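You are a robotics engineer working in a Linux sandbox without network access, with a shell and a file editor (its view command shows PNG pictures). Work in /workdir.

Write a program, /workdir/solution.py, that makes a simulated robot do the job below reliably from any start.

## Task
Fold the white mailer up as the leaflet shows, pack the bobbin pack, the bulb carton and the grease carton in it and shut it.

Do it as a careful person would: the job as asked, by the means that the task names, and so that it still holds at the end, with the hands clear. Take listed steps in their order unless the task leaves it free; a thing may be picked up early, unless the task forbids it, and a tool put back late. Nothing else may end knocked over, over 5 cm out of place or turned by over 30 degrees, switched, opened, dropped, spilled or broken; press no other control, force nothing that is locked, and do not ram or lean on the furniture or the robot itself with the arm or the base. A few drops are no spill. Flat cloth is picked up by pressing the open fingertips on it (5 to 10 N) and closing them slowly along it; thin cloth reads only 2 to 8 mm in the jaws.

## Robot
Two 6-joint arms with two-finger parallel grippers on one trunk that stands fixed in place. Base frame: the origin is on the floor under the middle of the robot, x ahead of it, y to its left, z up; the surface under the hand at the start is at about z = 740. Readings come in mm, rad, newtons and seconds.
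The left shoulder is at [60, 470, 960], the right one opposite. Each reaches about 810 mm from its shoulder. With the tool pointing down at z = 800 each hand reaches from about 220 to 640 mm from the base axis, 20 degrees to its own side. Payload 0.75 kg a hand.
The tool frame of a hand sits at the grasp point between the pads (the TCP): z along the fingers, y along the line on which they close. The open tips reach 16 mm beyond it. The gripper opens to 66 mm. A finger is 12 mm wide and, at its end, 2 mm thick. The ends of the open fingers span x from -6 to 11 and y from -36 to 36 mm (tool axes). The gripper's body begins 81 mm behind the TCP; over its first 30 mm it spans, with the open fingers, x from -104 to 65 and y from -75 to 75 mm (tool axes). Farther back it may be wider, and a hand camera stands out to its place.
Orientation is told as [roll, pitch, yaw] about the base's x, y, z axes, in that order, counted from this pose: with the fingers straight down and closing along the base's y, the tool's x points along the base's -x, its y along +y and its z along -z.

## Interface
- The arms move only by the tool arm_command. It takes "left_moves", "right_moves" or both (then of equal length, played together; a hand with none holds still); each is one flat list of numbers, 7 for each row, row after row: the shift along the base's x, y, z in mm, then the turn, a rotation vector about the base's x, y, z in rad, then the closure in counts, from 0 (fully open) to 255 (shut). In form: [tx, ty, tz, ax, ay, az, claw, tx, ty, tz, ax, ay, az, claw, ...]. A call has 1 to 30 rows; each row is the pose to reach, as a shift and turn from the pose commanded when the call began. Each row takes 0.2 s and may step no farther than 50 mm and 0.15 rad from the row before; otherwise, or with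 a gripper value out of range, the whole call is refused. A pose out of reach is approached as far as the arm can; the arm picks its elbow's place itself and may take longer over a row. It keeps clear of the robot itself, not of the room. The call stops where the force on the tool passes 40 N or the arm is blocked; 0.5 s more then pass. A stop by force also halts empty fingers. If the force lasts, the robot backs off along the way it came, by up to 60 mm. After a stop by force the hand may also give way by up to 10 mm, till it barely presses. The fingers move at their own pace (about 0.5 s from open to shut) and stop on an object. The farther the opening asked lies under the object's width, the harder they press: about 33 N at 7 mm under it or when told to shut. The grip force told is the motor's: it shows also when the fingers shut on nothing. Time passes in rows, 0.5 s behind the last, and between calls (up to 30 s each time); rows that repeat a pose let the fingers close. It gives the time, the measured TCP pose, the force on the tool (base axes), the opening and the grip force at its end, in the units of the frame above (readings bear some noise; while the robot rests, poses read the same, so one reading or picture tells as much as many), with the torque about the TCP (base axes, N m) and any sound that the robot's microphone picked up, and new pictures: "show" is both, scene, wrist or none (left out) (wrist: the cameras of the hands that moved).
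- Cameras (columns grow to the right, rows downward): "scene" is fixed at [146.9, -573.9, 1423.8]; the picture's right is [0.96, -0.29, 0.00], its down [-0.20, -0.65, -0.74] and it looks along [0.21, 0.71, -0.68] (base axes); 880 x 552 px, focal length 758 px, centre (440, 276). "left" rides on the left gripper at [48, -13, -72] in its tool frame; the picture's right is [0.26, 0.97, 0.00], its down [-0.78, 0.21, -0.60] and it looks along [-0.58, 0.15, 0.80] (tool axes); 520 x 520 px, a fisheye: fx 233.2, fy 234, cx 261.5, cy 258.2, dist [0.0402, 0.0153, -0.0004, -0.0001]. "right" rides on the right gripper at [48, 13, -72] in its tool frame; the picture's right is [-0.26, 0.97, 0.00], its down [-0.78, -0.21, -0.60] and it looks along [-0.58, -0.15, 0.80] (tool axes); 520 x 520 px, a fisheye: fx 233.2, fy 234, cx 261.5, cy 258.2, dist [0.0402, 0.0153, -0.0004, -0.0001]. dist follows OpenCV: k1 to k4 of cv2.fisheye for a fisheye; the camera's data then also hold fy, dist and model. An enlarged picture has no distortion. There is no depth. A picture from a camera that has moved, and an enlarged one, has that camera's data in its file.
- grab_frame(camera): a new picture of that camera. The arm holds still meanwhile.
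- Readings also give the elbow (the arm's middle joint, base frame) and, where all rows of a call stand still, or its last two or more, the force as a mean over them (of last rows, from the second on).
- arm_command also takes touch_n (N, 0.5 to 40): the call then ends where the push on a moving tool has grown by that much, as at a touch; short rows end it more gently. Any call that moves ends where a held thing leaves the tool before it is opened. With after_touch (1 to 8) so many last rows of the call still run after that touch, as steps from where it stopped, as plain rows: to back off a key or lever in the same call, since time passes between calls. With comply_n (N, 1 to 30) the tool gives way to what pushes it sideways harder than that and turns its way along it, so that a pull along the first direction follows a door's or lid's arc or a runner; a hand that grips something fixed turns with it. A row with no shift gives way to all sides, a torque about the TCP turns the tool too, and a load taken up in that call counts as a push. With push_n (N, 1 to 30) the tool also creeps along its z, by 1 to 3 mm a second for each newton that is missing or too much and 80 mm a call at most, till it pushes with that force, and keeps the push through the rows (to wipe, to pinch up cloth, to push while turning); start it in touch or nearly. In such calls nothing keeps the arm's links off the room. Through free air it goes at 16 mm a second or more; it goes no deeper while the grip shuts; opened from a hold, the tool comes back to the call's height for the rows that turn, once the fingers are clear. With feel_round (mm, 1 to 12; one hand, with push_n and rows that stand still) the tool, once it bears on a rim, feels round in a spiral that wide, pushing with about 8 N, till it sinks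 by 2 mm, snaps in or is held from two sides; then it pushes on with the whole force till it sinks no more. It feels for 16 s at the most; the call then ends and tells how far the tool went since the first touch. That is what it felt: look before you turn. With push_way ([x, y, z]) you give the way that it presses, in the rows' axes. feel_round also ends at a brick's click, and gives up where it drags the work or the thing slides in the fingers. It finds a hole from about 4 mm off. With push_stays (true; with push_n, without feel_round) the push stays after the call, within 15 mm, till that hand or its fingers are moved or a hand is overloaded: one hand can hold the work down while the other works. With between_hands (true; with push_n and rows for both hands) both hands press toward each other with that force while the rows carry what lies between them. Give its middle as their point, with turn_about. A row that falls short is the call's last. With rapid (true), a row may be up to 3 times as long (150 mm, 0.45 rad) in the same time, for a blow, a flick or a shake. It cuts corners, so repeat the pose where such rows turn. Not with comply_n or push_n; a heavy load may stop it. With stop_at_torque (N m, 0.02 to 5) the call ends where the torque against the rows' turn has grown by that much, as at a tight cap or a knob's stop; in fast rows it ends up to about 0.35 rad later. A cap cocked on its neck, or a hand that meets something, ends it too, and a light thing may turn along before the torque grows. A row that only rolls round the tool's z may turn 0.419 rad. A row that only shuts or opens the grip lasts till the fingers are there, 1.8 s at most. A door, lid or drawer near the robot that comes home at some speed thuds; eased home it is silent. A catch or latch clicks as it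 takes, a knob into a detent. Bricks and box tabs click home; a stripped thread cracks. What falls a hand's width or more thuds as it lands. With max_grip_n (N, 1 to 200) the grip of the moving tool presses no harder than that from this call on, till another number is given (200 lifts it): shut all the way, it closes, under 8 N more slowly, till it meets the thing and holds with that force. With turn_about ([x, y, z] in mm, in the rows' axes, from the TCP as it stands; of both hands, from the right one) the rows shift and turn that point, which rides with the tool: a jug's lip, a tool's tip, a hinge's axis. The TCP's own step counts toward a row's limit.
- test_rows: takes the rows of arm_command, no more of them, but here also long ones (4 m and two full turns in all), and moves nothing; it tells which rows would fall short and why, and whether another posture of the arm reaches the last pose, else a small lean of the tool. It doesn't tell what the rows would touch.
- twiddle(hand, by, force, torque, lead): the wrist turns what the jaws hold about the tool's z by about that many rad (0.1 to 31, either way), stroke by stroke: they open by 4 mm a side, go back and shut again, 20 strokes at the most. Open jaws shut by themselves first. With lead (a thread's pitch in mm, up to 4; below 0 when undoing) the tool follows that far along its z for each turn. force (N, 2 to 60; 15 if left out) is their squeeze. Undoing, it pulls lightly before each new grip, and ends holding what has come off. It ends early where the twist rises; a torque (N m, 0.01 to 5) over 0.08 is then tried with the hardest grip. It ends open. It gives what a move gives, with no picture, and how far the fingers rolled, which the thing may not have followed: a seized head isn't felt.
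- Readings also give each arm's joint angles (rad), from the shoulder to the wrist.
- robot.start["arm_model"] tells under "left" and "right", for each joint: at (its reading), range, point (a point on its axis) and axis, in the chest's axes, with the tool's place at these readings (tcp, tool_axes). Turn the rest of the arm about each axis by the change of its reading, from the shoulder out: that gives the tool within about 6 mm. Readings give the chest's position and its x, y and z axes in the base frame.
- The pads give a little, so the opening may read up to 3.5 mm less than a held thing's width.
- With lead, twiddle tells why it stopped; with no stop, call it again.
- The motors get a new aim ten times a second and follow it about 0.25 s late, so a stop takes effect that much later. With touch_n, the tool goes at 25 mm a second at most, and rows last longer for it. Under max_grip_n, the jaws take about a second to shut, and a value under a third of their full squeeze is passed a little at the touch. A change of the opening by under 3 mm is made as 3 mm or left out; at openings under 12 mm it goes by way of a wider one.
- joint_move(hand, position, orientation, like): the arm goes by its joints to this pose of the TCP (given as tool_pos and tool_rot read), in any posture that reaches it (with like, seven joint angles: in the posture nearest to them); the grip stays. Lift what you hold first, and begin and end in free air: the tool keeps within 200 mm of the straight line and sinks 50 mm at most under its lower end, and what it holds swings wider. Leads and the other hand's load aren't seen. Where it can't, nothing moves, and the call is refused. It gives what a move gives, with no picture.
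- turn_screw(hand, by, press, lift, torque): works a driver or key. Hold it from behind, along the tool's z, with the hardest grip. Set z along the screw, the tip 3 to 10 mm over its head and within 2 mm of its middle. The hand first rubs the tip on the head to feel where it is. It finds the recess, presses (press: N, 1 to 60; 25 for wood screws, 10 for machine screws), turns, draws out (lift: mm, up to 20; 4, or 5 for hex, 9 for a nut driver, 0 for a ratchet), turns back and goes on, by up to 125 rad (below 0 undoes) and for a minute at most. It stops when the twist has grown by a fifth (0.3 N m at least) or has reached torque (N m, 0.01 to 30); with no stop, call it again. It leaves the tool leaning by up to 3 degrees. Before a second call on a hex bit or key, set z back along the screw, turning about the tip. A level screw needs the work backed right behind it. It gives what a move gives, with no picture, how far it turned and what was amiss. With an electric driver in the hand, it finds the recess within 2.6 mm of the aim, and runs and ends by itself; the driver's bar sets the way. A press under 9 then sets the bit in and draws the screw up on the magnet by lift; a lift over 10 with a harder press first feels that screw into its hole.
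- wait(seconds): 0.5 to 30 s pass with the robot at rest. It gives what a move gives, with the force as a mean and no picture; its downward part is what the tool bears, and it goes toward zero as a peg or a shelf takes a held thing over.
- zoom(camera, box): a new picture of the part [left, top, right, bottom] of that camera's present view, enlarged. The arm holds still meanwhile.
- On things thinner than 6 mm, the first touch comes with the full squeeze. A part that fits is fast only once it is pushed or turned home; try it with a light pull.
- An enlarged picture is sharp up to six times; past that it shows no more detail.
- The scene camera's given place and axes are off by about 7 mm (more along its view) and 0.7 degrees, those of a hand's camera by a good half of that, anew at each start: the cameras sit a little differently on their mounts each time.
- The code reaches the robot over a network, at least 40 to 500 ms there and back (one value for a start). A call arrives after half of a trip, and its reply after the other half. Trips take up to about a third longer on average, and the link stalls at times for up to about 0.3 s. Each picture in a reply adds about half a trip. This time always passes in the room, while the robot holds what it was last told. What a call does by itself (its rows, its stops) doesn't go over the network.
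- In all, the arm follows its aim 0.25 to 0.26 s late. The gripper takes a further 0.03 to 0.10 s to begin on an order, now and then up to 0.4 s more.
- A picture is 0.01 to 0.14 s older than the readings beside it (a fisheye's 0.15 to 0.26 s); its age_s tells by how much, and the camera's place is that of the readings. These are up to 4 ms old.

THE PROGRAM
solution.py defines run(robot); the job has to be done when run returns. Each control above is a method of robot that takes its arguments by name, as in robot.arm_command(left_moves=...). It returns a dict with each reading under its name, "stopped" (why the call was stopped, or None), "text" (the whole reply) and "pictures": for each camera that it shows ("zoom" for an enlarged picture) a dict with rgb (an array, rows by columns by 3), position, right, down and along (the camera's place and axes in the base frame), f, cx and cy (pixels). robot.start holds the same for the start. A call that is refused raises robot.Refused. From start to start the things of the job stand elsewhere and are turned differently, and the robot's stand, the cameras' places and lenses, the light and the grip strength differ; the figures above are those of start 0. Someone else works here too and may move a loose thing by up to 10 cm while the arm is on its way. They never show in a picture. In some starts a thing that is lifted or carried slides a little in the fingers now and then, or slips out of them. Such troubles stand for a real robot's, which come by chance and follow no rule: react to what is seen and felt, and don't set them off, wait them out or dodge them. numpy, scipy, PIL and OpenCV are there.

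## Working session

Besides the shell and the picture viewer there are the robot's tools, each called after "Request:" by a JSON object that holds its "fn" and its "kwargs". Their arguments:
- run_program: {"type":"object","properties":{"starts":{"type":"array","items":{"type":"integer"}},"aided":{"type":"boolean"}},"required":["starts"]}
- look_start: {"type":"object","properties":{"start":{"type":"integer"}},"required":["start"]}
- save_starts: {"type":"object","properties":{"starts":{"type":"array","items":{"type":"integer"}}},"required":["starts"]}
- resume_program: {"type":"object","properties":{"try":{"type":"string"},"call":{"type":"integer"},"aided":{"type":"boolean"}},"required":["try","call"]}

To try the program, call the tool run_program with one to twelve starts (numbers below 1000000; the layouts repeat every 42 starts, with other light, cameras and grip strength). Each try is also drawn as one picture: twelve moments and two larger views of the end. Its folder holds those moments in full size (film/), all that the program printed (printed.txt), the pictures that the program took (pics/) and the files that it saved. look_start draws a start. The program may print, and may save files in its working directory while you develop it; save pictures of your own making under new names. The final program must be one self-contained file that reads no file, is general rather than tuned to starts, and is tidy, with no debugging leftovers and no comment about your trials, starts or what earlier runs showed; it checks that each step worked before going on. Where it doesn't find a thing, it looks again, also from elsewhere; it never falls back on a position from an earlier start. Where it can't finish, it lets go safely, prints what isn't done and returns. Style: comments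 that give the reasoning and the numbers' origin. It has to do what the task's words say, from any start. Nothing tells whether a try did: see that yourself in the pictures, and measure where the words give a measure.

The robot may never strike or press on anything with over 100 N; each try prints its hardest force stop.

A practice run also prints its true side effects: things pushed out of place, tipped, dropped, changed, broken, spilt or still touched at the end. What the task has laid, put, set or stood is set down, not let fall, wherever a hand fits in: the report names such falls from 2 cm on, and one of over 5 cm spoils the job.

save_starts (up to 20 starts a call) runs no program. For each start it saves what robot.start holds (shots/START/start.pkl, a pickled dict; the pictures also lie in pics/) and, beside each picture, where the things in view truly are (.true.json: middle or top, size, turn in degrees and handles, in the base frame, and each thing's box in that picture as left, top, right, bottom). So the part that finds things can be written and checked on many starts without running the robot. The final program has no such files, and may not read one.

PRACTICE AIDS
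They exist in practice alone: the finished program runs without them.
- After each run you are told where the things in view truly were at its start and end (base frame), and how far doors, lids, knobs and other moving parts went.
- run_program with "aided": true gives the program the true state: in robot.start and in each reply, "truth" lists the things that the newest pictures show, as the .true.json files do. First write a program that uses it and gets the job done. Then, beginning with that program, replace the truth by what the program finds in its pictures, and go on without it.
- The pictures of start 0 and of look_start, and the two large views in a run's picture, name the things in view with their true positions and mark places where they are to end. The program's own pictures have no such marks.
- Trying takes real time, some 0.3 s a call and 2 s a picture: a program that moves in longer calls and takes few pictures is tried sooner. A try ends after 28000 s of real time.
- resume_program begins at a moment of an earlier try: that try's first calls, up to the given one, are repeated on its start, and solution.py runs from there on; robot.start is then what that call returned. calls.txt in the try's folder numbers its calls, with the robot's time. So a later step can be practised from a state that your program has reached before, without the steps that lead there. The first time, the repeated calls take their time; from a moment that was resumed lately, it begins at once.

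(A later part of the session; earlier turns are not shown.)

```bash
cd /workdir && ls && ls dev tmp | head -120 && cat b.sh && wc -l dev/*.py
```

```text
b.sh
dev
pics
runs
shots
solution.py
start0
tmp
dev:
backA.pkl
base0.py
dbg.py
dragB.pkl
e1.py
e10.py
e11.py
e12.py
e13.py
e14.py
e15.py
e16.py
e17.py
e18.py
e19.py
e2.py
e20.py
e21.py
e22.py
e23.py
e24.py
e25.py
e26.py
e27.py
e28.py
e3.py
e4.py
e5.py
e6.py
e7.py
e8.py
e9.py
earsL.pkl
earsR.pkl
earsR2.pkl
front.pkl
job.py
let.pkl
p1_core.py
p2_vision.py
p3_mailer.py
prefront.pkl
seat.pkl
sideR.pkl
st39.pkl
steps.py
wing.pkl

tmp:
a.py
cal.pkl
cam.py
clear.py
dp.py
fit0.py
fr.py
fr2.py
geo.py
hand.png
kin.py
left.png
lib.py
m.png
m2.png
mosaic.py
o.txt
o1.txt
o2.txt
opt.py
r.png
rect.py
right.png
s1.py
s10.py
s11.py
s12.py
s13.py
s14.py
s15.py
s16.py
s17.py
s18.py
s19.py
s2.py
s20.py
s3.py
s4.py
s5.py
s6.py
s7.pkl
s7.py
s8.py
s9.py
z.png
#!/bin/bash
cd /workdir; cat dev/p[0-9]_*.py dev/dbg.py "$@" > solution.py; python3 -c "import ast;ast.parse(open('solution.py').read())"; date +%T
   27 dev/base0.py
   50 dev/dbg.py
   17 dev/e1.py
   30 dev/e10.py
   14 dev/e11.py
   10 dev/e12.py
   25 dev/e13.py
   21 dev/e14.py
   32 dev/e15.py
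   18 dev/e16.py
   31 dev/e17.py
   21 dev/e18.py
   26 dev/e19.py
   18 dev/e2.py
   16 dev/e20.py
   14 dev/e21.py
   22 dev/e22.py
   23 dev/e23.py
    6 dev/e24.py
    8 dev/e25.py
   24 dev/e26.py
   23 dev/e27.py
    1 dev/e28.py
   26 dev/e3.py
   24 dev/e4.py
   19 dev/e5.py
   23 dev/e6.py
   12 dev/e7.py
   31 dev/e8.py
   29 dev/e9.py
  101 dev/job.py
  272 dev/p1_core.py
  144 dev/p2_vision.py
   48 dev/p3_mailer.py
   94 dev/steps.py
 1300 total
```

```bash
cd /workdir && cat dev/p1_core.py
```

```text
from collections import namedtuple

import cv2
import numpy as np
from scipy.ndimage import map_coordinates
from scipy.optimize import least_squares
from scipy.spatial.transform import Rotation

HANDS = ("left", "right")
X, Y, Z = np.eye(3)


# ---------------------------------------------------------------- geometry

def vec(*values):
    return np.array(values, float)


def unit(v):
    return np.asarray(v, float) / np.linalg.norm(v)


def turn(v):
    """Rotation matrix of a rotation vector (Rodrigues)."""
    angle = np.sqrt(v[0] * v[0] + v[1] * v[1] + v[2] * v[2])
    if angle < 1e-12:
        return np.eye(3)
    k = np.array([[0, -v[2], v[1]], [v[2], 0, -v[0]], [-v[1], v[0], 0]]) / angle
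    return np.eye(3) + np.sin(angle) * k + (1 - np.cos(angle)) * (k @ k)


def about(axis, degrees):
    return turn(unit(axis) * np.radians(degrees))


def rotvec(matrix):
    return Rotation.from_matrix(matrix).as_rotvec()


def tool_axes(reading):
    """Columns: the tool's x, y, z for a [roll, pitch, yaw] reading."""
    return Rotation.from_euler("xyz", reading).as_matrix() @ np.diag([-1.0, 1.0, -1.0])


def camera_axes(picture):
    axes = np.column_stack([picture[k] for k in ("right", "down", "along")])
    return Rotation.from_matrix(axes).as_matrix()


def pointing(way, side):
    """Tool axes with the fingers along `way` and the camera toward `side`."""
    z = unit(way)
    x = unit(side - z * (z @ side))
    return np.column_stack([x, np.cross(z, x), z])


# ---------------------------------------------------------------- arms

class Unfinished(Exception):
    """A step failed and could not be mended."""


JOINTS = [0, 1, 3, 4, 5, 6]      # the third of the seven readings is a dummy
TIP = vec(2.3, 0, 16)
WRIST = vec(0, 0, -199.75)
SLACK = vec(4.5, 10, 7, 2.5, 2, 5.5) * 1e-3
SAG = vec(5.5, 2.75, 2.9, 11.5, 11.5, 14) * 1e-3
Goal = namedtuple("Goal", "tip rot gap push", defaults=[np.zeros(3)])


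class Arm:
    """One arm: its chain, its calibration and what it was last told."""

    def __init__(self, name, start):
        model = start["arm_model"][name]
        chest = vec(*start["chest position"])
        self.name = name
        self.rest = vec(*model["at"])[JOINTS]
        self.limits = np.array(model["range"])[JOINTS]
        self.points = np.array(model["point"])[JOINTS] + chest
        self.axes = np.array([unit(model["axis"][j]) for j in JOINTS])
        self.tcp = vec(*model["tcp"]) + chest
        self.frame = Rotation.from_matrix(np.array(model["tool_axes"]).T).as_matrix()
        self.offsets = np.zeros(6)       # true joint angles less the readings
        self.mount = np.zeros(6)         # the camera's shift and turn, tool axes
        self.gap = start[name + "_grip_width"]
        self.push = np.zeros(3)
        self.q = self.rest.copy()
        self.read(start)
        self.lag = np.zeros(6)           # where in its slack each joint's command stands
        self.order = self.q + self.sag(self.q)
        self.aim = self.q.copy()         # where the last path was to end
        picture = start["pictures"][name]
        _, _, tcp, rot = self.chain(self.q)
        self.lens = (rot.T @ (picture["position"] - tcp), rot.T @ camera_axes(picture))

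    def chain(self, q):
        """Joint points, joint axes, TCP and tool axes at the angles q."""
        rot, shift = np.eye(3), np.zeros(3)
        points, axes = np.empty((6, 3)), np.empty((6, 3))
        for j in range(6):
            points[j], axes[j] = rot @ self.points[j] + shift, rot @ self.axes[j]
            rot = rot @ turn(self.axes[j] * (q[j] - self.rest[j]))
            shift = points[j] - rot @ self.points[j]
        return points, axes, rot @ self.tcp + shift, rot @ self.frame

    def solve(self, tcp, rot, q):
        """Joint angles near q for a TCP pose, or None."""
        for _ in range(40):
            points, axes, at, now = self.chain(q)
            miss = np.r_[(tcp - at) / 200, rotvec(rot @ now.T)]
            if np.abs(miss).max() < 2e-5:
                return q
            jac = np.vstack([np.cross(axes, at - points).T / 200, axes.T])
            step = np.linalg.solve(jac.T @ jac + 1e-6 * np.eye(6), jac.T @ miss)
            q = q + step * min(1, 0.3 / np.abs(step).max())
        return None

    def load(self, q):
        points, axes, tcp, rot = self.chain(q)
        masses = [(1, 0.79, points[1] + 0.75 * (points[2] - points[1])),
                  (2, 0.32, (points[2] + points[3]) / 2), (3, 0.41, (points[3] + points[4]) / 2),
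                  (5, 0.70, tcp + rot @ vec(-20, 0, -100))]
        return vec(*[sum(np.cross(at - points[j], vec(0, 0, -9.81e-3 * kg)) @ axes[j]
                         for last, kg, at in masses if last >= j) for j in range(6)])

    def sag(self, q, push=None):
        """How far each joint's command must lie ahead to bear the arm and to push."""
        torque = -self.load(q)
        if push is not None:
            points, axes, tcp, rot = self.chain(q)
            torque += np.cross(axes, tcp + rot @ TIP - points) @ push / 1000
        return SAG * torque

    def read(self, reply):
        """Joint angles from the TCP reading, which is finer than their own."""
        coarse = vec(*reply[self.name + "_joint angles"])[JOINTS]
        points, axes, tcp, rot = self.chain(coarse)
        miss = vec(*reply[self.name + "_tool_pos"]) - tcp
        jac = np.cross(axes, tcp - points).T
        self.q = coarse + jac.T @ np.linalg.solve(jac @ jac.T + 100 * np.eye(3), miss)
        self.width = reply[self.name + "_grip_width"]
        self.force = vec(*reply[self.name + "_wrist_force"])

    def pose(self, q=None):
        """True place of the fingertips and true tool axes."""
        _, _, tcp, rot = self.chain((self.q if q is None else q) + self.offsets)
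        return tcp + rot @ TIP, rot

    def reach(self, target, lever, q):
        """Turn the first three joints of q till the point `lever` of the tool is on the target."""
        q = q.copy()
        for _ in range(40):
            points, axes, tcp, rot = self.chain(q + self.offsets)
            at = tcp + rot @ lever
            if np.abs(target - at).max() < 0.01:
                return q
            step = np.linalg.lstsq(np.cross(axes[:3], at - points[:3]).T, target - at, rcond=None)[0]
            q[:3] += step * min(1, 0.3 / np.abs(step).max())
        raise Unfinished(f"the {self.name} arm cannot reach {np.round(target)}")

    def angles(self, tip, rot):
        """Joint readings that put the fingertips there, with the elbow up and the wrist unwound."""
        q = self.reach(tip + rot @ (WRIST - TIP), WRIST, self.rest)
        q[3:] = -self.offsets[3:]
        _, axes, _, straight = self.chain(q + self.offsets)
        sense = np.sign(axes[3] @ straight[:, 2])
        q[3:] += Rotation.from_matrix(straight.T @ rot).as_euler("ZYZ") * vec(sense, 1, sense)
        q = self.reach(tip, TIP, q)
        if (q < self.limits[:, 0]).any() or (q > self.limits[:, 1]).any():
            raise Unfinished(f"the {self.name} arm's joints do not allow the pose at {np.round(tip)}")
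        return q

    def camera(self, q, offsets=None, mount=None):
        """True place and axes of the hand's camera."""
        offsets = self.offsets if offsets is None else offsets
        mount = self.mount if mount is None else mount
        _, _, tcp, rot = self.chain(q + offsets)
        return tcp + rot @ (self.lens[0] + mount[:3]), rot @ turn(mount[3:]) @ self.lens[1]

    def rows(self, steps):
        """Rows of one call that lead the joints through (angles, gap, push) steps."""
        _, _, tcp0, rot0 = self.chain(self.order)
        rows = []
        for q, gap, push in steps:
            self.lag = np.clip(self.lag + 8 * (q - self.aim), -SLACK, SLACK)
            self.aim, self.gap, self.push = q, gap, push
            ahead = self.sag(q, push)
            strain = ahead - self.sag(q)
            self.lag = np.where(np.abs(strain) > SLACK, SLACK * np.sign(strain), self.lag)
            self.order = q + ahead + self.lag
            _, _, tcp, rot = self.chain(self.order)
            claw = np.clip(255 * (1 - gap / 66), 0, 255)
            rows += [*(tcp - tcp0), *rotvec(rot @ rot0.T), round(claw)]
        return [float(v) for v in rows]

    def take_stock(self, before):
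        """After a free move: the command is whatever explains the readings."""
        moved = self.q - before
        lag = np.clip(self.order - self.sag(self.q) - self.q, -SLACK, SLACK)
        driven = (np.abs(moved) > 3e-3) & (np.abs(self.lag) >= SLACK)
        self.lag = np.where(driven, self.lag, lag)
        self.aim, self.push = self.q.copy(), np.zeros(3)
        self.order = self.q + self.sag(self.q) + self.lag


class Rig:
    """Both arms, moved along paths of (fingertip place, tool axes, gap)."""

    def __init__(self, robot):
        self.robot = robot
        self.arms = {name: Arm(name, robot.start) for name in HANDS}
        self.reply = robot.start

    def note(self, reply):
        self.reply = reply
        for arm in self.arms.values():
            arm.read(reply)

    def plan(self, paths, pace):
        """Cut the paths into rows of at most `pace` mm; hands keep in step.

        The tips go straight while the wrist's joints turn evenly, which never winds a joint up.
        """
        plans = {name: [] for name in paths}
        last = {name: (arm.aim, Goal(*arm.pose(arm.aim), arm.gap, arm.push)) for name, arm in self.arms.items()}
        for k in range(max(map(len, paths.values()))):
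            goals = {name: path[min(k, len(path) - 1)] for name, path in paths.items()}
            ends = {name: (self.arms[name].angles(goal.tip, goal.rot), goal) for name, goal in goals.items()}
            count = 1
            for name, (q, goal) in ends.items():
                old_q, old = last[name]
                count = max(count, np.linalg.norm(goal.tip - old.tip) / pace, np.linalg.norm(goal.push - old.push) / 5,
                            np.linalg.norm(q - old_q) / 0.08)
            count = int(np.ceil(count))
            for name, steps in plans.items():
                (old_q, old), (q, new) = last[name], ends[name]
                for t in np.arange(1, count + 1) / count:
                    between = self.arms[name].reach(old.tip + t * (new.tip - old.tip), TIP, old_q + t * (q - old_q))
                    steps.append((between, old.gap + t * (new.gap - old.gap), old.push + t * (new.push - old.push)))
            last = ends
        return plans

    def move(self, pace=35, touching=False, **options):
        """Follow left= and right= paths. Unless `touching`, the hands end in free air."""
        paths = {name: options.pop(name) for name in HANDS if name in options}
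        paths = {name: path if isinstance(path, list) else [path] for name, path in paths.items()}
        plans = self.plan(paths, pace)
        for first in range(0, len(next(iter(plans.values()))), 30):
            before = {name: self.arms[name].q for name in plans}
            rows = {name + "_moves": self.arms[name].rows(steps[first:first + 30]) for name, steps in plans.items()}
            self.note(self.robot.arm_command(**rows, **options))
            stopped = self.reply["stopped"] or "out of reach" in self.reply["text"]
            if stopped or not touching:
                for name in plans:
                    self.arms[name].take_stock(before[name])
            if stopped:
                return False
        return True

    def settle(self, within=0.8, tries=4, **goals):
        """Nudge the hands onto their goals."""
        for _ in range(tries):
            off = {name: goal for name, goal in goals.items()
                   if np.linalg.norm(self.arms[name].pose()[0] - goal[0]) > within}
            if not off:
                break
            self.move(**off)

    def look(self, name):
        self.seen = self.robot.grab_frame(camera=name)
        return View(self.seen["pictures"][name], self.arms.get(name))
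```

```bash
cd /workdir && cat dev/job.py dev/steps.py dev/e28.py
```

```text
def cs(t): return np.cos(np.radians(t))
def sn(t): return np.sin(np.radians(t))
def rad(t): return vec(0,cs(t),sn(t))
def hp(az,lean,cam=-1):
    d=vec(cs(az),sn(az),0); return pointing(-Z-np.tan(np.radians(lean))*d,cam*d)
class Job:
    def __init__(s,robot,fn):
        s.rig,s.d=load_rig(robot,fn); s.robot=robot; s.site=Site(*s.d['site']); s.keys=[]
    def see(s,h='left'):
        s.rig.look(h); t=true_site(s.rig.seen)
        if t is None: s.rig.look('scene'); t=true_site(s.rig.seen)
        s.site=t or s.site; true_folds(s.rig.seen)
    def rep(s,tag,w,side=0):
        W=s.rig.arms[w]; r=s.rig.reply; f=true_folds(r); t=true_site(r)
        print(' ',tag,s.site.local(W.pose()[0])+side*W.width/2,'g',W.width,r[w+'_grasp_force'],[round(f.get(k,0)) for k in s.keys],t and np.r_[s.site.local(t.origin)[:2],np.degrees(t.values[2]-s.site.values[2])].round(),(r['stopped'] or '')[:50])
    def go(s,h,*goals,**k): return s.rig.move(**{h:[s.site.goal(*g) for g in goals]},**k)
    def at(s,h): return s.site.local(s.rig.arms[h].pose()[0])
    def hold(s,h,x,y,R,F=22,up=70,gap=66,load=(0,0,0)):
        p=s.at(h)
        s.go(h,([*p[:2],max(up,p[2])],R,gap),([x,y,up],R,gap),([x,y,12],R,gap))
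        s.go(h,([x,y,3],R,gap),([x,y,3],R,gap,-F*Z),pace=4,touching=True)
        d=unit(np.cross(R[:,1],Z)); tilt=0; log=[]
        for _ in range(7 if gap>20 else 0):
            share=np.clip(vec(*s.rig.reply[h+'_torque'])@s.site.rot@d/max(s.rig.arms[h].force[2],5)/(gap/2000),-1,1); log.append(share)
            if abs(share)<.35: break
            tilt+=.7*share; s.go(h,([x,y,3],about(d,tilt)@R,gap,-F*Z),touching=True)
        R=about(d,tilt)@R; print('  hold',h,np.array(log),round(tilt,1),s.rig.arms[h].force)
        if np.any(load): s.go(h,([x,y,3],about(np.cross(Z,load),.14*np.linalg.norm(load))@R,gap,-F*Z),touching=True); print('  biased',vec(*s.rig.reply[h+'_torque'])@s.site.rot,s.rig.arms[h].force)
        return R
    def lift(s,w,o,out,r,cam,top=55,F=4.5,lean=9):
        R=pointing(-Z-np.tan(np.radians(lean))*out,cam); side=R[:,1]*np.sign(R[:,1]@out); W=s.rig.arms[w]
        G=lambda rad,a,g,f=(0,0,0),dz=0,claw=None:(o+rad*(cs(a)*out+sn(a)*Z)+dz*Z-side*g/2,R,g if claw is None else claw,vec(*f))
        s.go(w,G(r+6,0,66,dz=70),G(r+6,0,66,dz=14)); s.rig.settle(**{w:s.site.goal(*G(r+6,0,66,dz=9))})
        zs=[]; z=lambda:(s.at(w)+side*W.width/2)[2]
        for dz in range(0,-19,-3):
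            s.go(w,G(r+6,0,66,dz=dz),pace=3,touching=True); zs.append(z())
            if len(zs)>2 and zs[-3]-zs[-1]<1.2: break
        print('  stair',dz,np.array(zs))
        for _ in range(2): s.go(w,*[G(r+6,0,66,dz=dz,claw=0)]*2,touching=True,max_grip_n=F)
        s.rep('in',w,side); z0=zs[-1]; rr=r+2
        s.go(w,G(rr,0,66,dz=dz,claw=0),pace=1.2,touching=True)
        while z()<z0+4 and dz<16:
            dz+=1.5; rr=max(rr-.8,r-5); s.go(w,G(rr,0,66,dz=dz,claw=0),touching=True)
        s.rep('eased %.0f'%dz,w,side); a0=np.degrees(dz/r)+5
        s.go(w,*[G(r-5,a,66,claw=0) for a in np.linspace(a0,top,8)],pace=3,touching=True); s.rep('top',w,side)
        s.go(w,G(r-5,top,66,claw=66),G(r-5,top,66,claw=66),G(r+8,top-25,50),G(r+8,5,40),max_grip_n=200); s.rep('off',w,side)
        return G,side
    def unhold(s,h,up=25):
        W=s.rig.arms[h]; p,R=W.pose(); s.rig.move(**{h:[Goal(p+8*Z,R,W.gap),Goal(p+up*Z,R,W.gap)]},pace=8)
    def drag(s,h,x,y,R,to,F=20,up=70):
        R=s.hold(h,x,y,R,F=F,up=up); s.see(h); a=s.site.values; W=s.rig.arms[h]; p=s.at(h); p[2]=3
        path=[Site(*(a+t*(to-a))).goal(p,R,66,-F*Z) for t in np.linspace(0,1,7)]
        drag=.4*F*unit(path[-1].tip-path[0].tip); path=[g._replace(push=g.push+drag) for g in path]
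        s.rig.move(**{h:path},pace=8,touching=True); g=path[-1]
        for _ in range(4):
            miss=(path[-1].tip-W.pose()[0])*(1,1,0)
            if np.linalg.norm(miss)<3: break
            g=g._replace(tip=g.tip+.8*miss); s.rig.move(**{h:g},pace=8,touching=True)
        s.rig.move(**{h:Goal(W.pose()[0]*(1,1,0)+g.tip*(0,0,1),g.rot,66,-F*Z)},touching=True); s.unhold(h,up); s.see(h); k=vec(1,1,57.3); print('  drag from',a*k,'to',s.site.values*k,'miss',miss)
        if np.abs((s.site.values-to)*k/(7,10,4)).max()>1: s.drag(h,x,y,R,to,F,up)
    def press(s,w,g,z,side=0,most=16):
        for F in range(3,most,3):
            if s.at(w)[2]<z: break
            s.go(w,(*g[:3],-F*Z),touching=True); s.rep('F%d'%F,w)
    def level(s,h,x,y,R,F,up,want=0):
        """press both fingers down; end with the load shared or on the `want` side"""
        p=s.at(h); gap=66
        s.go(h,([*p[:2],max(up,p[2])],R,gap),([x,y,up],R,gap),([x,y,12],R,gap),max_grip_n=200)
        s.go(h,([x,y,2],R,gap),([x,y,2],R,gap,-F*Z),pace=4,touching=True)
        d=unit(np.cross(R[:,1],Z)); tilt=0; step=.8; last=0; log=[]
        sense=np.sign(np.cross(want,Z)@d) if np.any(want) else 0
        for _ in range(8):
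            share=np.clip(vec(*s.rig.reply[h+'_torque'])@s.site.rot@d/max(s.rig.arms[h].force[2],5)/(gap/2000),-1,1); log.append(share)
            if share*last<0: step/=2
            if abs(share)<.6 or (step<.5 and share*sense>0): break
            last=share; tilt+=step*np.sign(share); s.go(h,([x,y,2],about(d,tilt)@R,gap,-F*Z),touching=True)
        print('  level',h,np.array(log),round(tilt,1)); return about(d,tilt)@R
    def nip(s,w,o,out,r,cam,top=42,F=8,L=22,clear=5,sidelean=0,up=50):
        axis=np.cross(out,Z); R=about(axis,-2.6)@about(out,sidelean)@pointing(-Z,cam); c=o+(r+clear-33)*out
        R=s.level(w,c[0],c[1],R,L,up,want=-out); side=R[:,1]*np.sign(R[:,1]@out)
        inner=c+1.5*Z-33*side; g=66-clear
        s.go(w,*[(inner+side*g/2,R,0,-L*Z)]*4,touching=True,max_grip_n=F); s.rep('in',w,side)
        P=lambda a,claw,f:(inner+about(axis,a)@side*g/2,about(axis,a)@R,claw,-f*Z)
        s.go(w,*[P(a,0,L) for a in np.linspace(0,top,12)[1:]],pace=3,touching=True); s.rep('nip',w,side)
        s.go(w,P(top,66,L),P(top,66,L),P(top,66,0),touching=True,max_grip_n=200)
        p,R2,_,_=P(top,66,0); s.go(w,(p+8*Z+6*out,R2,66),(c+35*Z+12*out,R,66),pace=12); s.rep('off',w,side)
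def orient2(az,lean,cam): return pointing(-Z-np.tan(np.radians(lean))*vec(cs(az),sn(az),0),vec(cs(cam),sn(cam),0))
def pose(t,side=1):
    x,y,z,az,lean,cam=t[:6]; m=lambda a:a if side>0 else 180-a
    return vec(side*x,y,z),orient2(m(az),lean,m(cam)),(t[6] if len(t)>6 else 0)
def stroke(J,h,T,back,hold=8,marks=(),off=60,side=1,up=90):
    G=[pose(t,side) for t in T]; away=lambda g:(g[0]-off*g[1][:,2],g[1],g[2])
    p=J.at(h); a=away(G[0]); J.go(h,([*p[:2],max(p[2],up)],J.site.rot.T@J.rig.arms[h].pose()[1],G[0][2]),([*a[0][:2],max(a[0][2],up)],a[1],a[2]),a,G[0])
    k=1
    for m in (*marks,len(G)): J.go(h,*G[k:m],pace=6,touching=True); J.rep(m,h); k=m
    J.robot.wait(seconds=hold)
    J.go(h,*G[-2:back-1:-1],away(G[back]),pace=10); J.rep('free',h)
def sidepose(t,side):
    """(x,y,z) of the inner fingertip, gap, outward lean, lean to the lid, camera azimuth"""
    x,y,z,gap,lean,fwd,cam=t[:7]; R=pointing(-vec(side*np.tan(np.radians(lean)),np.tan(np.radians(fwd)),1),vec(side*cs(cam),sn(cam),0)); o=R[:,1]*np.sign(R[:,1]@X*side)
    return vec(side*x,y,z)+o*gap/2,R,(t[7] if len(t)>7 else gap)
def backB(J):
    J.keys=[('wing',-1),'back','lid',('back ear',1),('outer',1)]
    J.unhold('right',15); J.go('left',([-20,-70,110],leaning(0,-9,X),0),([-200,-30,130],leaning(-10,0,X),0),([-230,60,130],leaning(-20,10,-Y),0))
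    J.drag('right',125,3,hp(5,31,-1),vec(318,115,-np.pi/2),up=15); J.hold('right',150,0,hp(5,31,-1),up=15,F=30); J.see()
    T=np.array([(45,-65,52,42,238),(62,-65,47,33,240),(75,-50,38,25,255),(85,0,30,20,260),(95,25,30,24,255),(110,25,24,40,250),(125,20,20,50,250),(160,5,18,72,265)],float)
    def B(th,off=0,F=0):
        x,lam,el,roll=[np.interp(th,T[:,0],T[:,k]) for k in (1,2,3,4)]
        b=-sn(lam)*X+cs(lam)*rad(el)
        return vec(x,54,1.5)+np.interp(th,(45,80,130,160),(45,55,52,46))*rad(th)+4*rad(th-90)+off*vec(-1,.2,.35),pointing(-b,X)@about(Z,roll),0,F*rad(th+100)
    J.go('left',([-200,130,110],B(45)[1],0),B(36,90),B(36))
    J.go('left',*[B(t) for t in np.linspace(40,130,16)],pace=8,touching=True); J.rep('130','left')
    J.go('left',*[B(t) for t in np.linspace(120,72,6)],pace=15); J.see()
    J.go('left',*[B(t,F=np.interp(t,(110,150),(0,10))) for t in np.linspace(72,150,14)],pace=8,touching=True); J.rep('150','left')
    for F in (13,16):
        if KNOWN['back']<144: J.go('left',B(150,F=F),touching=True); J.rep(F,'left')
    J.robot.wait(seconds=20); J.rep('held','left')
    J.go('left',*[B(t) for t in np.linspace(140,80,10)],pace=15); J.go('left',B(78,60),(vec(-200,130,120),B(85)[1],0)); J.rep('free','left')
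def dragB(J):
    J.go('left',([-200,0,150],leaning(-15,-10,X),66))
    J.drag('right',122,0,hp(5,31,-1),vec(380,110,-np.pi/2),up=40)
def front(J):
    J.keys=['front',('front ear',1),('outer',1),'back']
    J.go('right',([190,0,70],hp(5,30,-1),66)); J.see()
    o=vec(35,-54,0); J.nip('left',vec(24,-54,0),-Y,52,X)
    if true_folds(J.rig.reply)['front']<10: raise Unfinished('no lift')
    J.see(); J.hold('right',127,3,hp(5,31,-1),up=30,F=28,load=4*Y); J.see()
    def S(d,z,lean):
        R=leaning(-(lean-9)*2,-lean,X); side=R[:,1]*np.sign(R[:,1]@-Y); return o-d*Y+z*Z-side*15,R,30
    side=-Y; P=[(48,6,9),(37,19,9),(25,30,9),(13,36,10),(1,41,11),(-12,41,12),(-22,37,13),(-30,30,14),(-36,20,14)]
    J.go('left',S(62,35,9),S(62,8,9))
    for a,b in((0,9),): J.go('left',*[S(*p) for p in P[a:b]],pace=6,touching=True); J.rep(b,'left',side)
    J.robot.wait(seconds=15); J.rep('held','left',side)
    J.go('left',*[S(d,z+3,l) for d,z,l in P[:2:-1]],S(22,75,10),pace=10); J.rep('free','left',side)
def orient(az,lean,roll): return hp(az,lean,-1)@about(Z,roll)
def stroke1(J,h,T,back,hold=8,marks=(),off=60):
    G=[(vec(*t[:3]),orient(*t[3:6]),t[6] if len(t)>6 else 0) for t in T]
    away=lambda g:(g[0]-off*g[1][:,2],g[1],g[2])
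    p=J.at(h); a=away(G[0]); J.go(h,([*p[:2],max(p[2],90)],J.site.rot.T@J.rig.arms[h].pose()[1],G[0][2]),([*a[0][:2],max(a[0][2],90)],a[1],a[2]),a,G[0])
    k=1
    for m in (*marks,len(G)): J.go(h,*G[k:m],pace=6,touching=True); J.rep(m,h); k=m
    J.robot.wait(seconds=hold)
    J.go(h,*G[-2:back-1:-1],away(G[back]),pace=10); J.rep('free',h)
def earsL(J):
    J.keys=['front','back',('back ear',-1),('front ear',-1)]
    J.unhold('right',15); J.drag('right',125,0,hp(5,31,-1),vec(372,110,-np.pi/2),up=15); J.hold('right',127,0,hp(5,31,-1),up=15,F=26); J.go('left',([-200,60,110],orient(180,40,150),0)); J.see()
    stroke1(J,'left',[(-114,86,10,180,40,150),(-116,73,10,180,40,150),(-117,49,14,195,40,150),(-103,29,18,195,40,150),(-83,21,20,195,50,120),(-68,23,20,195,50,120),(-54,31,19,205,50,120)],3,marks=())
    J.see()
    stroke1(J,'left',[(-114,-82,11,200,40,75),(-114,-68,11,200,40,75),(-112,-43,13,200,40,75),(-101,-28,15,200,40,75),(-85,-21,17,195,40,75),(-70,-22,17,195,40,75),(-55,-30,17,195,40,75)],3,marks=())
BACK=[(119,84,11,13,38,-20),(121,67,12,13,38,-20),(120,46,14,6,38,-16),(106,26,19,-1,40,-12),(86,19,21,-7,44,-16),(66,22,21,-11,50,-24),(52,30,19,-14,54,-30)]
FRONT=[(106,-53,13,-60,8,30,30),(106,-46,13,-60,8,30,30),(100,-30,16,-45,8,45,30),(85,-19,18,-30,9,60,30),(68,-18,19,-15,10,75,30),(54,-23,19,0,12,88,30),(39,-31,19,20,16,92,30)]
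def earsR(J):
    J.keys=['front','back',('back ear',1),('front ear',1),('wing',1)]
    J.unhold('right',30); J.go('right',([170,0,90],hp(5,31,-1),66)); J.see(); J.hold('left',-125,0,hp(175,28,-1),up=60,F=25); J.see('right')
    stroke(J,'right',BACK,3,marks=()); J.see('right')
    stroke(J,'right',FRONT,3); J.see('right'); J.rig.look('scene')
def handle(side,gap=0,push=(0,0,0),roll=0,up=0,off=0):
    p=vec(-side*32,-57,39); R=pointing(-vec(-side*.7,-.03,1),side*X); p=p-off*R[:,2]
    c=vec(-side*83,0,0); T=about(Y,-side*roll)
    return c+T@(p-c)+up*Z,T@R,gap,vec(*push)
def grab(J,side):
    o=HANDS[side<0]; p=J.at(o); a=handle(side,30,off=45)
    J.go(o,([*p[:2],max(p[2],100)],J.site.rot.T@J.rig.arms[o].pose()[1],30),([*a[0][:2],100],a[1],30),a,max_grip_n=200)
    J.go(o,handle(side,30),pace=10); J.rig.settle(**{o:J.site.goal(*handle(side,30))})
    J.go(o,handle(side),handle(side),handle(side),touching=True); J.rep('pinch',o)
def letgo(J,side):
    o=HANDS[side<0]; J.go(o,handle(side),touching=True); J.go(o,handle(side,30),handle(side,30),handle(side,30,off=45),pace=12)
SIDE=[(208,-15,32,0,46,6,0),(175,-15,38,0,46,6,0),(152,-15,52,0,42,6,10),(135,-18,64,0,33,4,35),(110,-20,72,58,22,0,70),(82,-20,70,58,15,-3,90),(66,-20,60,58,14,-6,90),(44,-20,53,45,12,-10,90),(46,-20,42,42,9,-11,90),(52,-20,26,35,4,-11,90),(57,-20,12,30,0,-11,90)]
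def heard(J): return J.rig.reply.get('heard')
def sidewall(J,side,to=None):
    w=HANDS[side>0]; o=HANDS[side<0]; J.keys=['front','back',('outer',side),('top',side),('inner',side),('wing',side)]
    G=[sidepose(t,side) for t in SIDE]; p=J.at(w)
    J.go(w,([*p[:2],130],J.site.rot.T@J.rig.arms[w].pose()[1],0),([side*235,-15,130],G[0][1],0))
    J.go(o,handle(side,up=8),pace=8,touching=True)
    if to is not None: J.site=Site(*to); J.go(o,handle(side,up=8),pace=15,touching=True)
    J.go(o,handle(side,up=12,roll=12),pace=8,touching=True)
    J.go(w,([side*225,-15,60],G[0][1],0),G[0]); J.go(w,G[1],pace=5,touching=True); J.rep(1,w)
    J.rig.move(**{w:[J.site.goal(*G[2])]*2,o:[J.site.goal(*handle(side,up=2)),J.site.goal(*handle(side,push=-12*Z))]},pace=5,touching=True); J.rep(2,w)
    J.go(w,*G[3:6],pace=6,touching=True); J.see(w); ok=J.go(w,*G[6:],pace=6,touching=True); J.rig.look(w); assert ok; true_folds(J.rig.seen); J.rep('in',w,-side*X)
    g=sidepose((75,-20,16,10,0,-11,90),side)
    for _ in range(3):
        ok=J.go(w,*[(g[0],g[1],0)]*6,touching=True,max_grip_n=12); J.rep('sq',w)
        if ok: break
    for F in (10,20,30): J.go(w,(g[0],g[1],0,-F*Z),touching=True); J.rep(F,w); print(heard(J))
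    J.go(w,(g[0],g[1],0),touching=True); J.go(w,(g[0],g[1],30),(g[0],g[1],30),(g[0]-60*g[1][:,2],g[1],30),pace=10,max_grip_n=200); J.rep('free',w)
    R=pointing(-Z,vec(side*cs(50),sn(50),0)); P=lambda z,F=0:(vec(side*77,-18,z),R,0,-F*Z)
    J.go(w,P(75)); J.see(w); J.go(w,P(64)); J.rig.settle(**{w:J.site.goal(*P(64))})
    for F in (15,30): J.go(w,P(57,F),touching=True); J.rep(F,w); print(heard(J))
    J.go(w,P(57),P(90)); J.rep('free',w)
def sideR(J):
    J.unhold('left',30); J.go('right',([150,0,110],hp(5,31,1),0)); grab(J,1); sidewall(J,1); letgo(J,1)
def sideL(J):
    J.go('left',([-150,-40,110],handle(1)[1],30)); J.see(); grab(J,-1); J.go('right',handle(-1,push=-15*Z),touching=True); J.keys=['back','lid',('wing',-1)]
    R=hp(180,30,1); J.go('left',([-150,-20,130],R,0),([-95,5,115],R,0)); J.go('left',([-100,60,115],R,0),([-100,125,100],R,0),pace=8,touching=True); J.rep('push','left'); J.robot.wait(seconds=5)
    J.go('left',([-100,50,115],R,0),([-150,20,130],R,0)); J.rep('back','left'); J.go('right',handle(-1),touching=True); sidewall(J,-1,vec(385,60,np.radians(-85))); letgo(J,-1)
def run(robot): stages(robot,'/workdir/dev/let.pkl',sideL)
```

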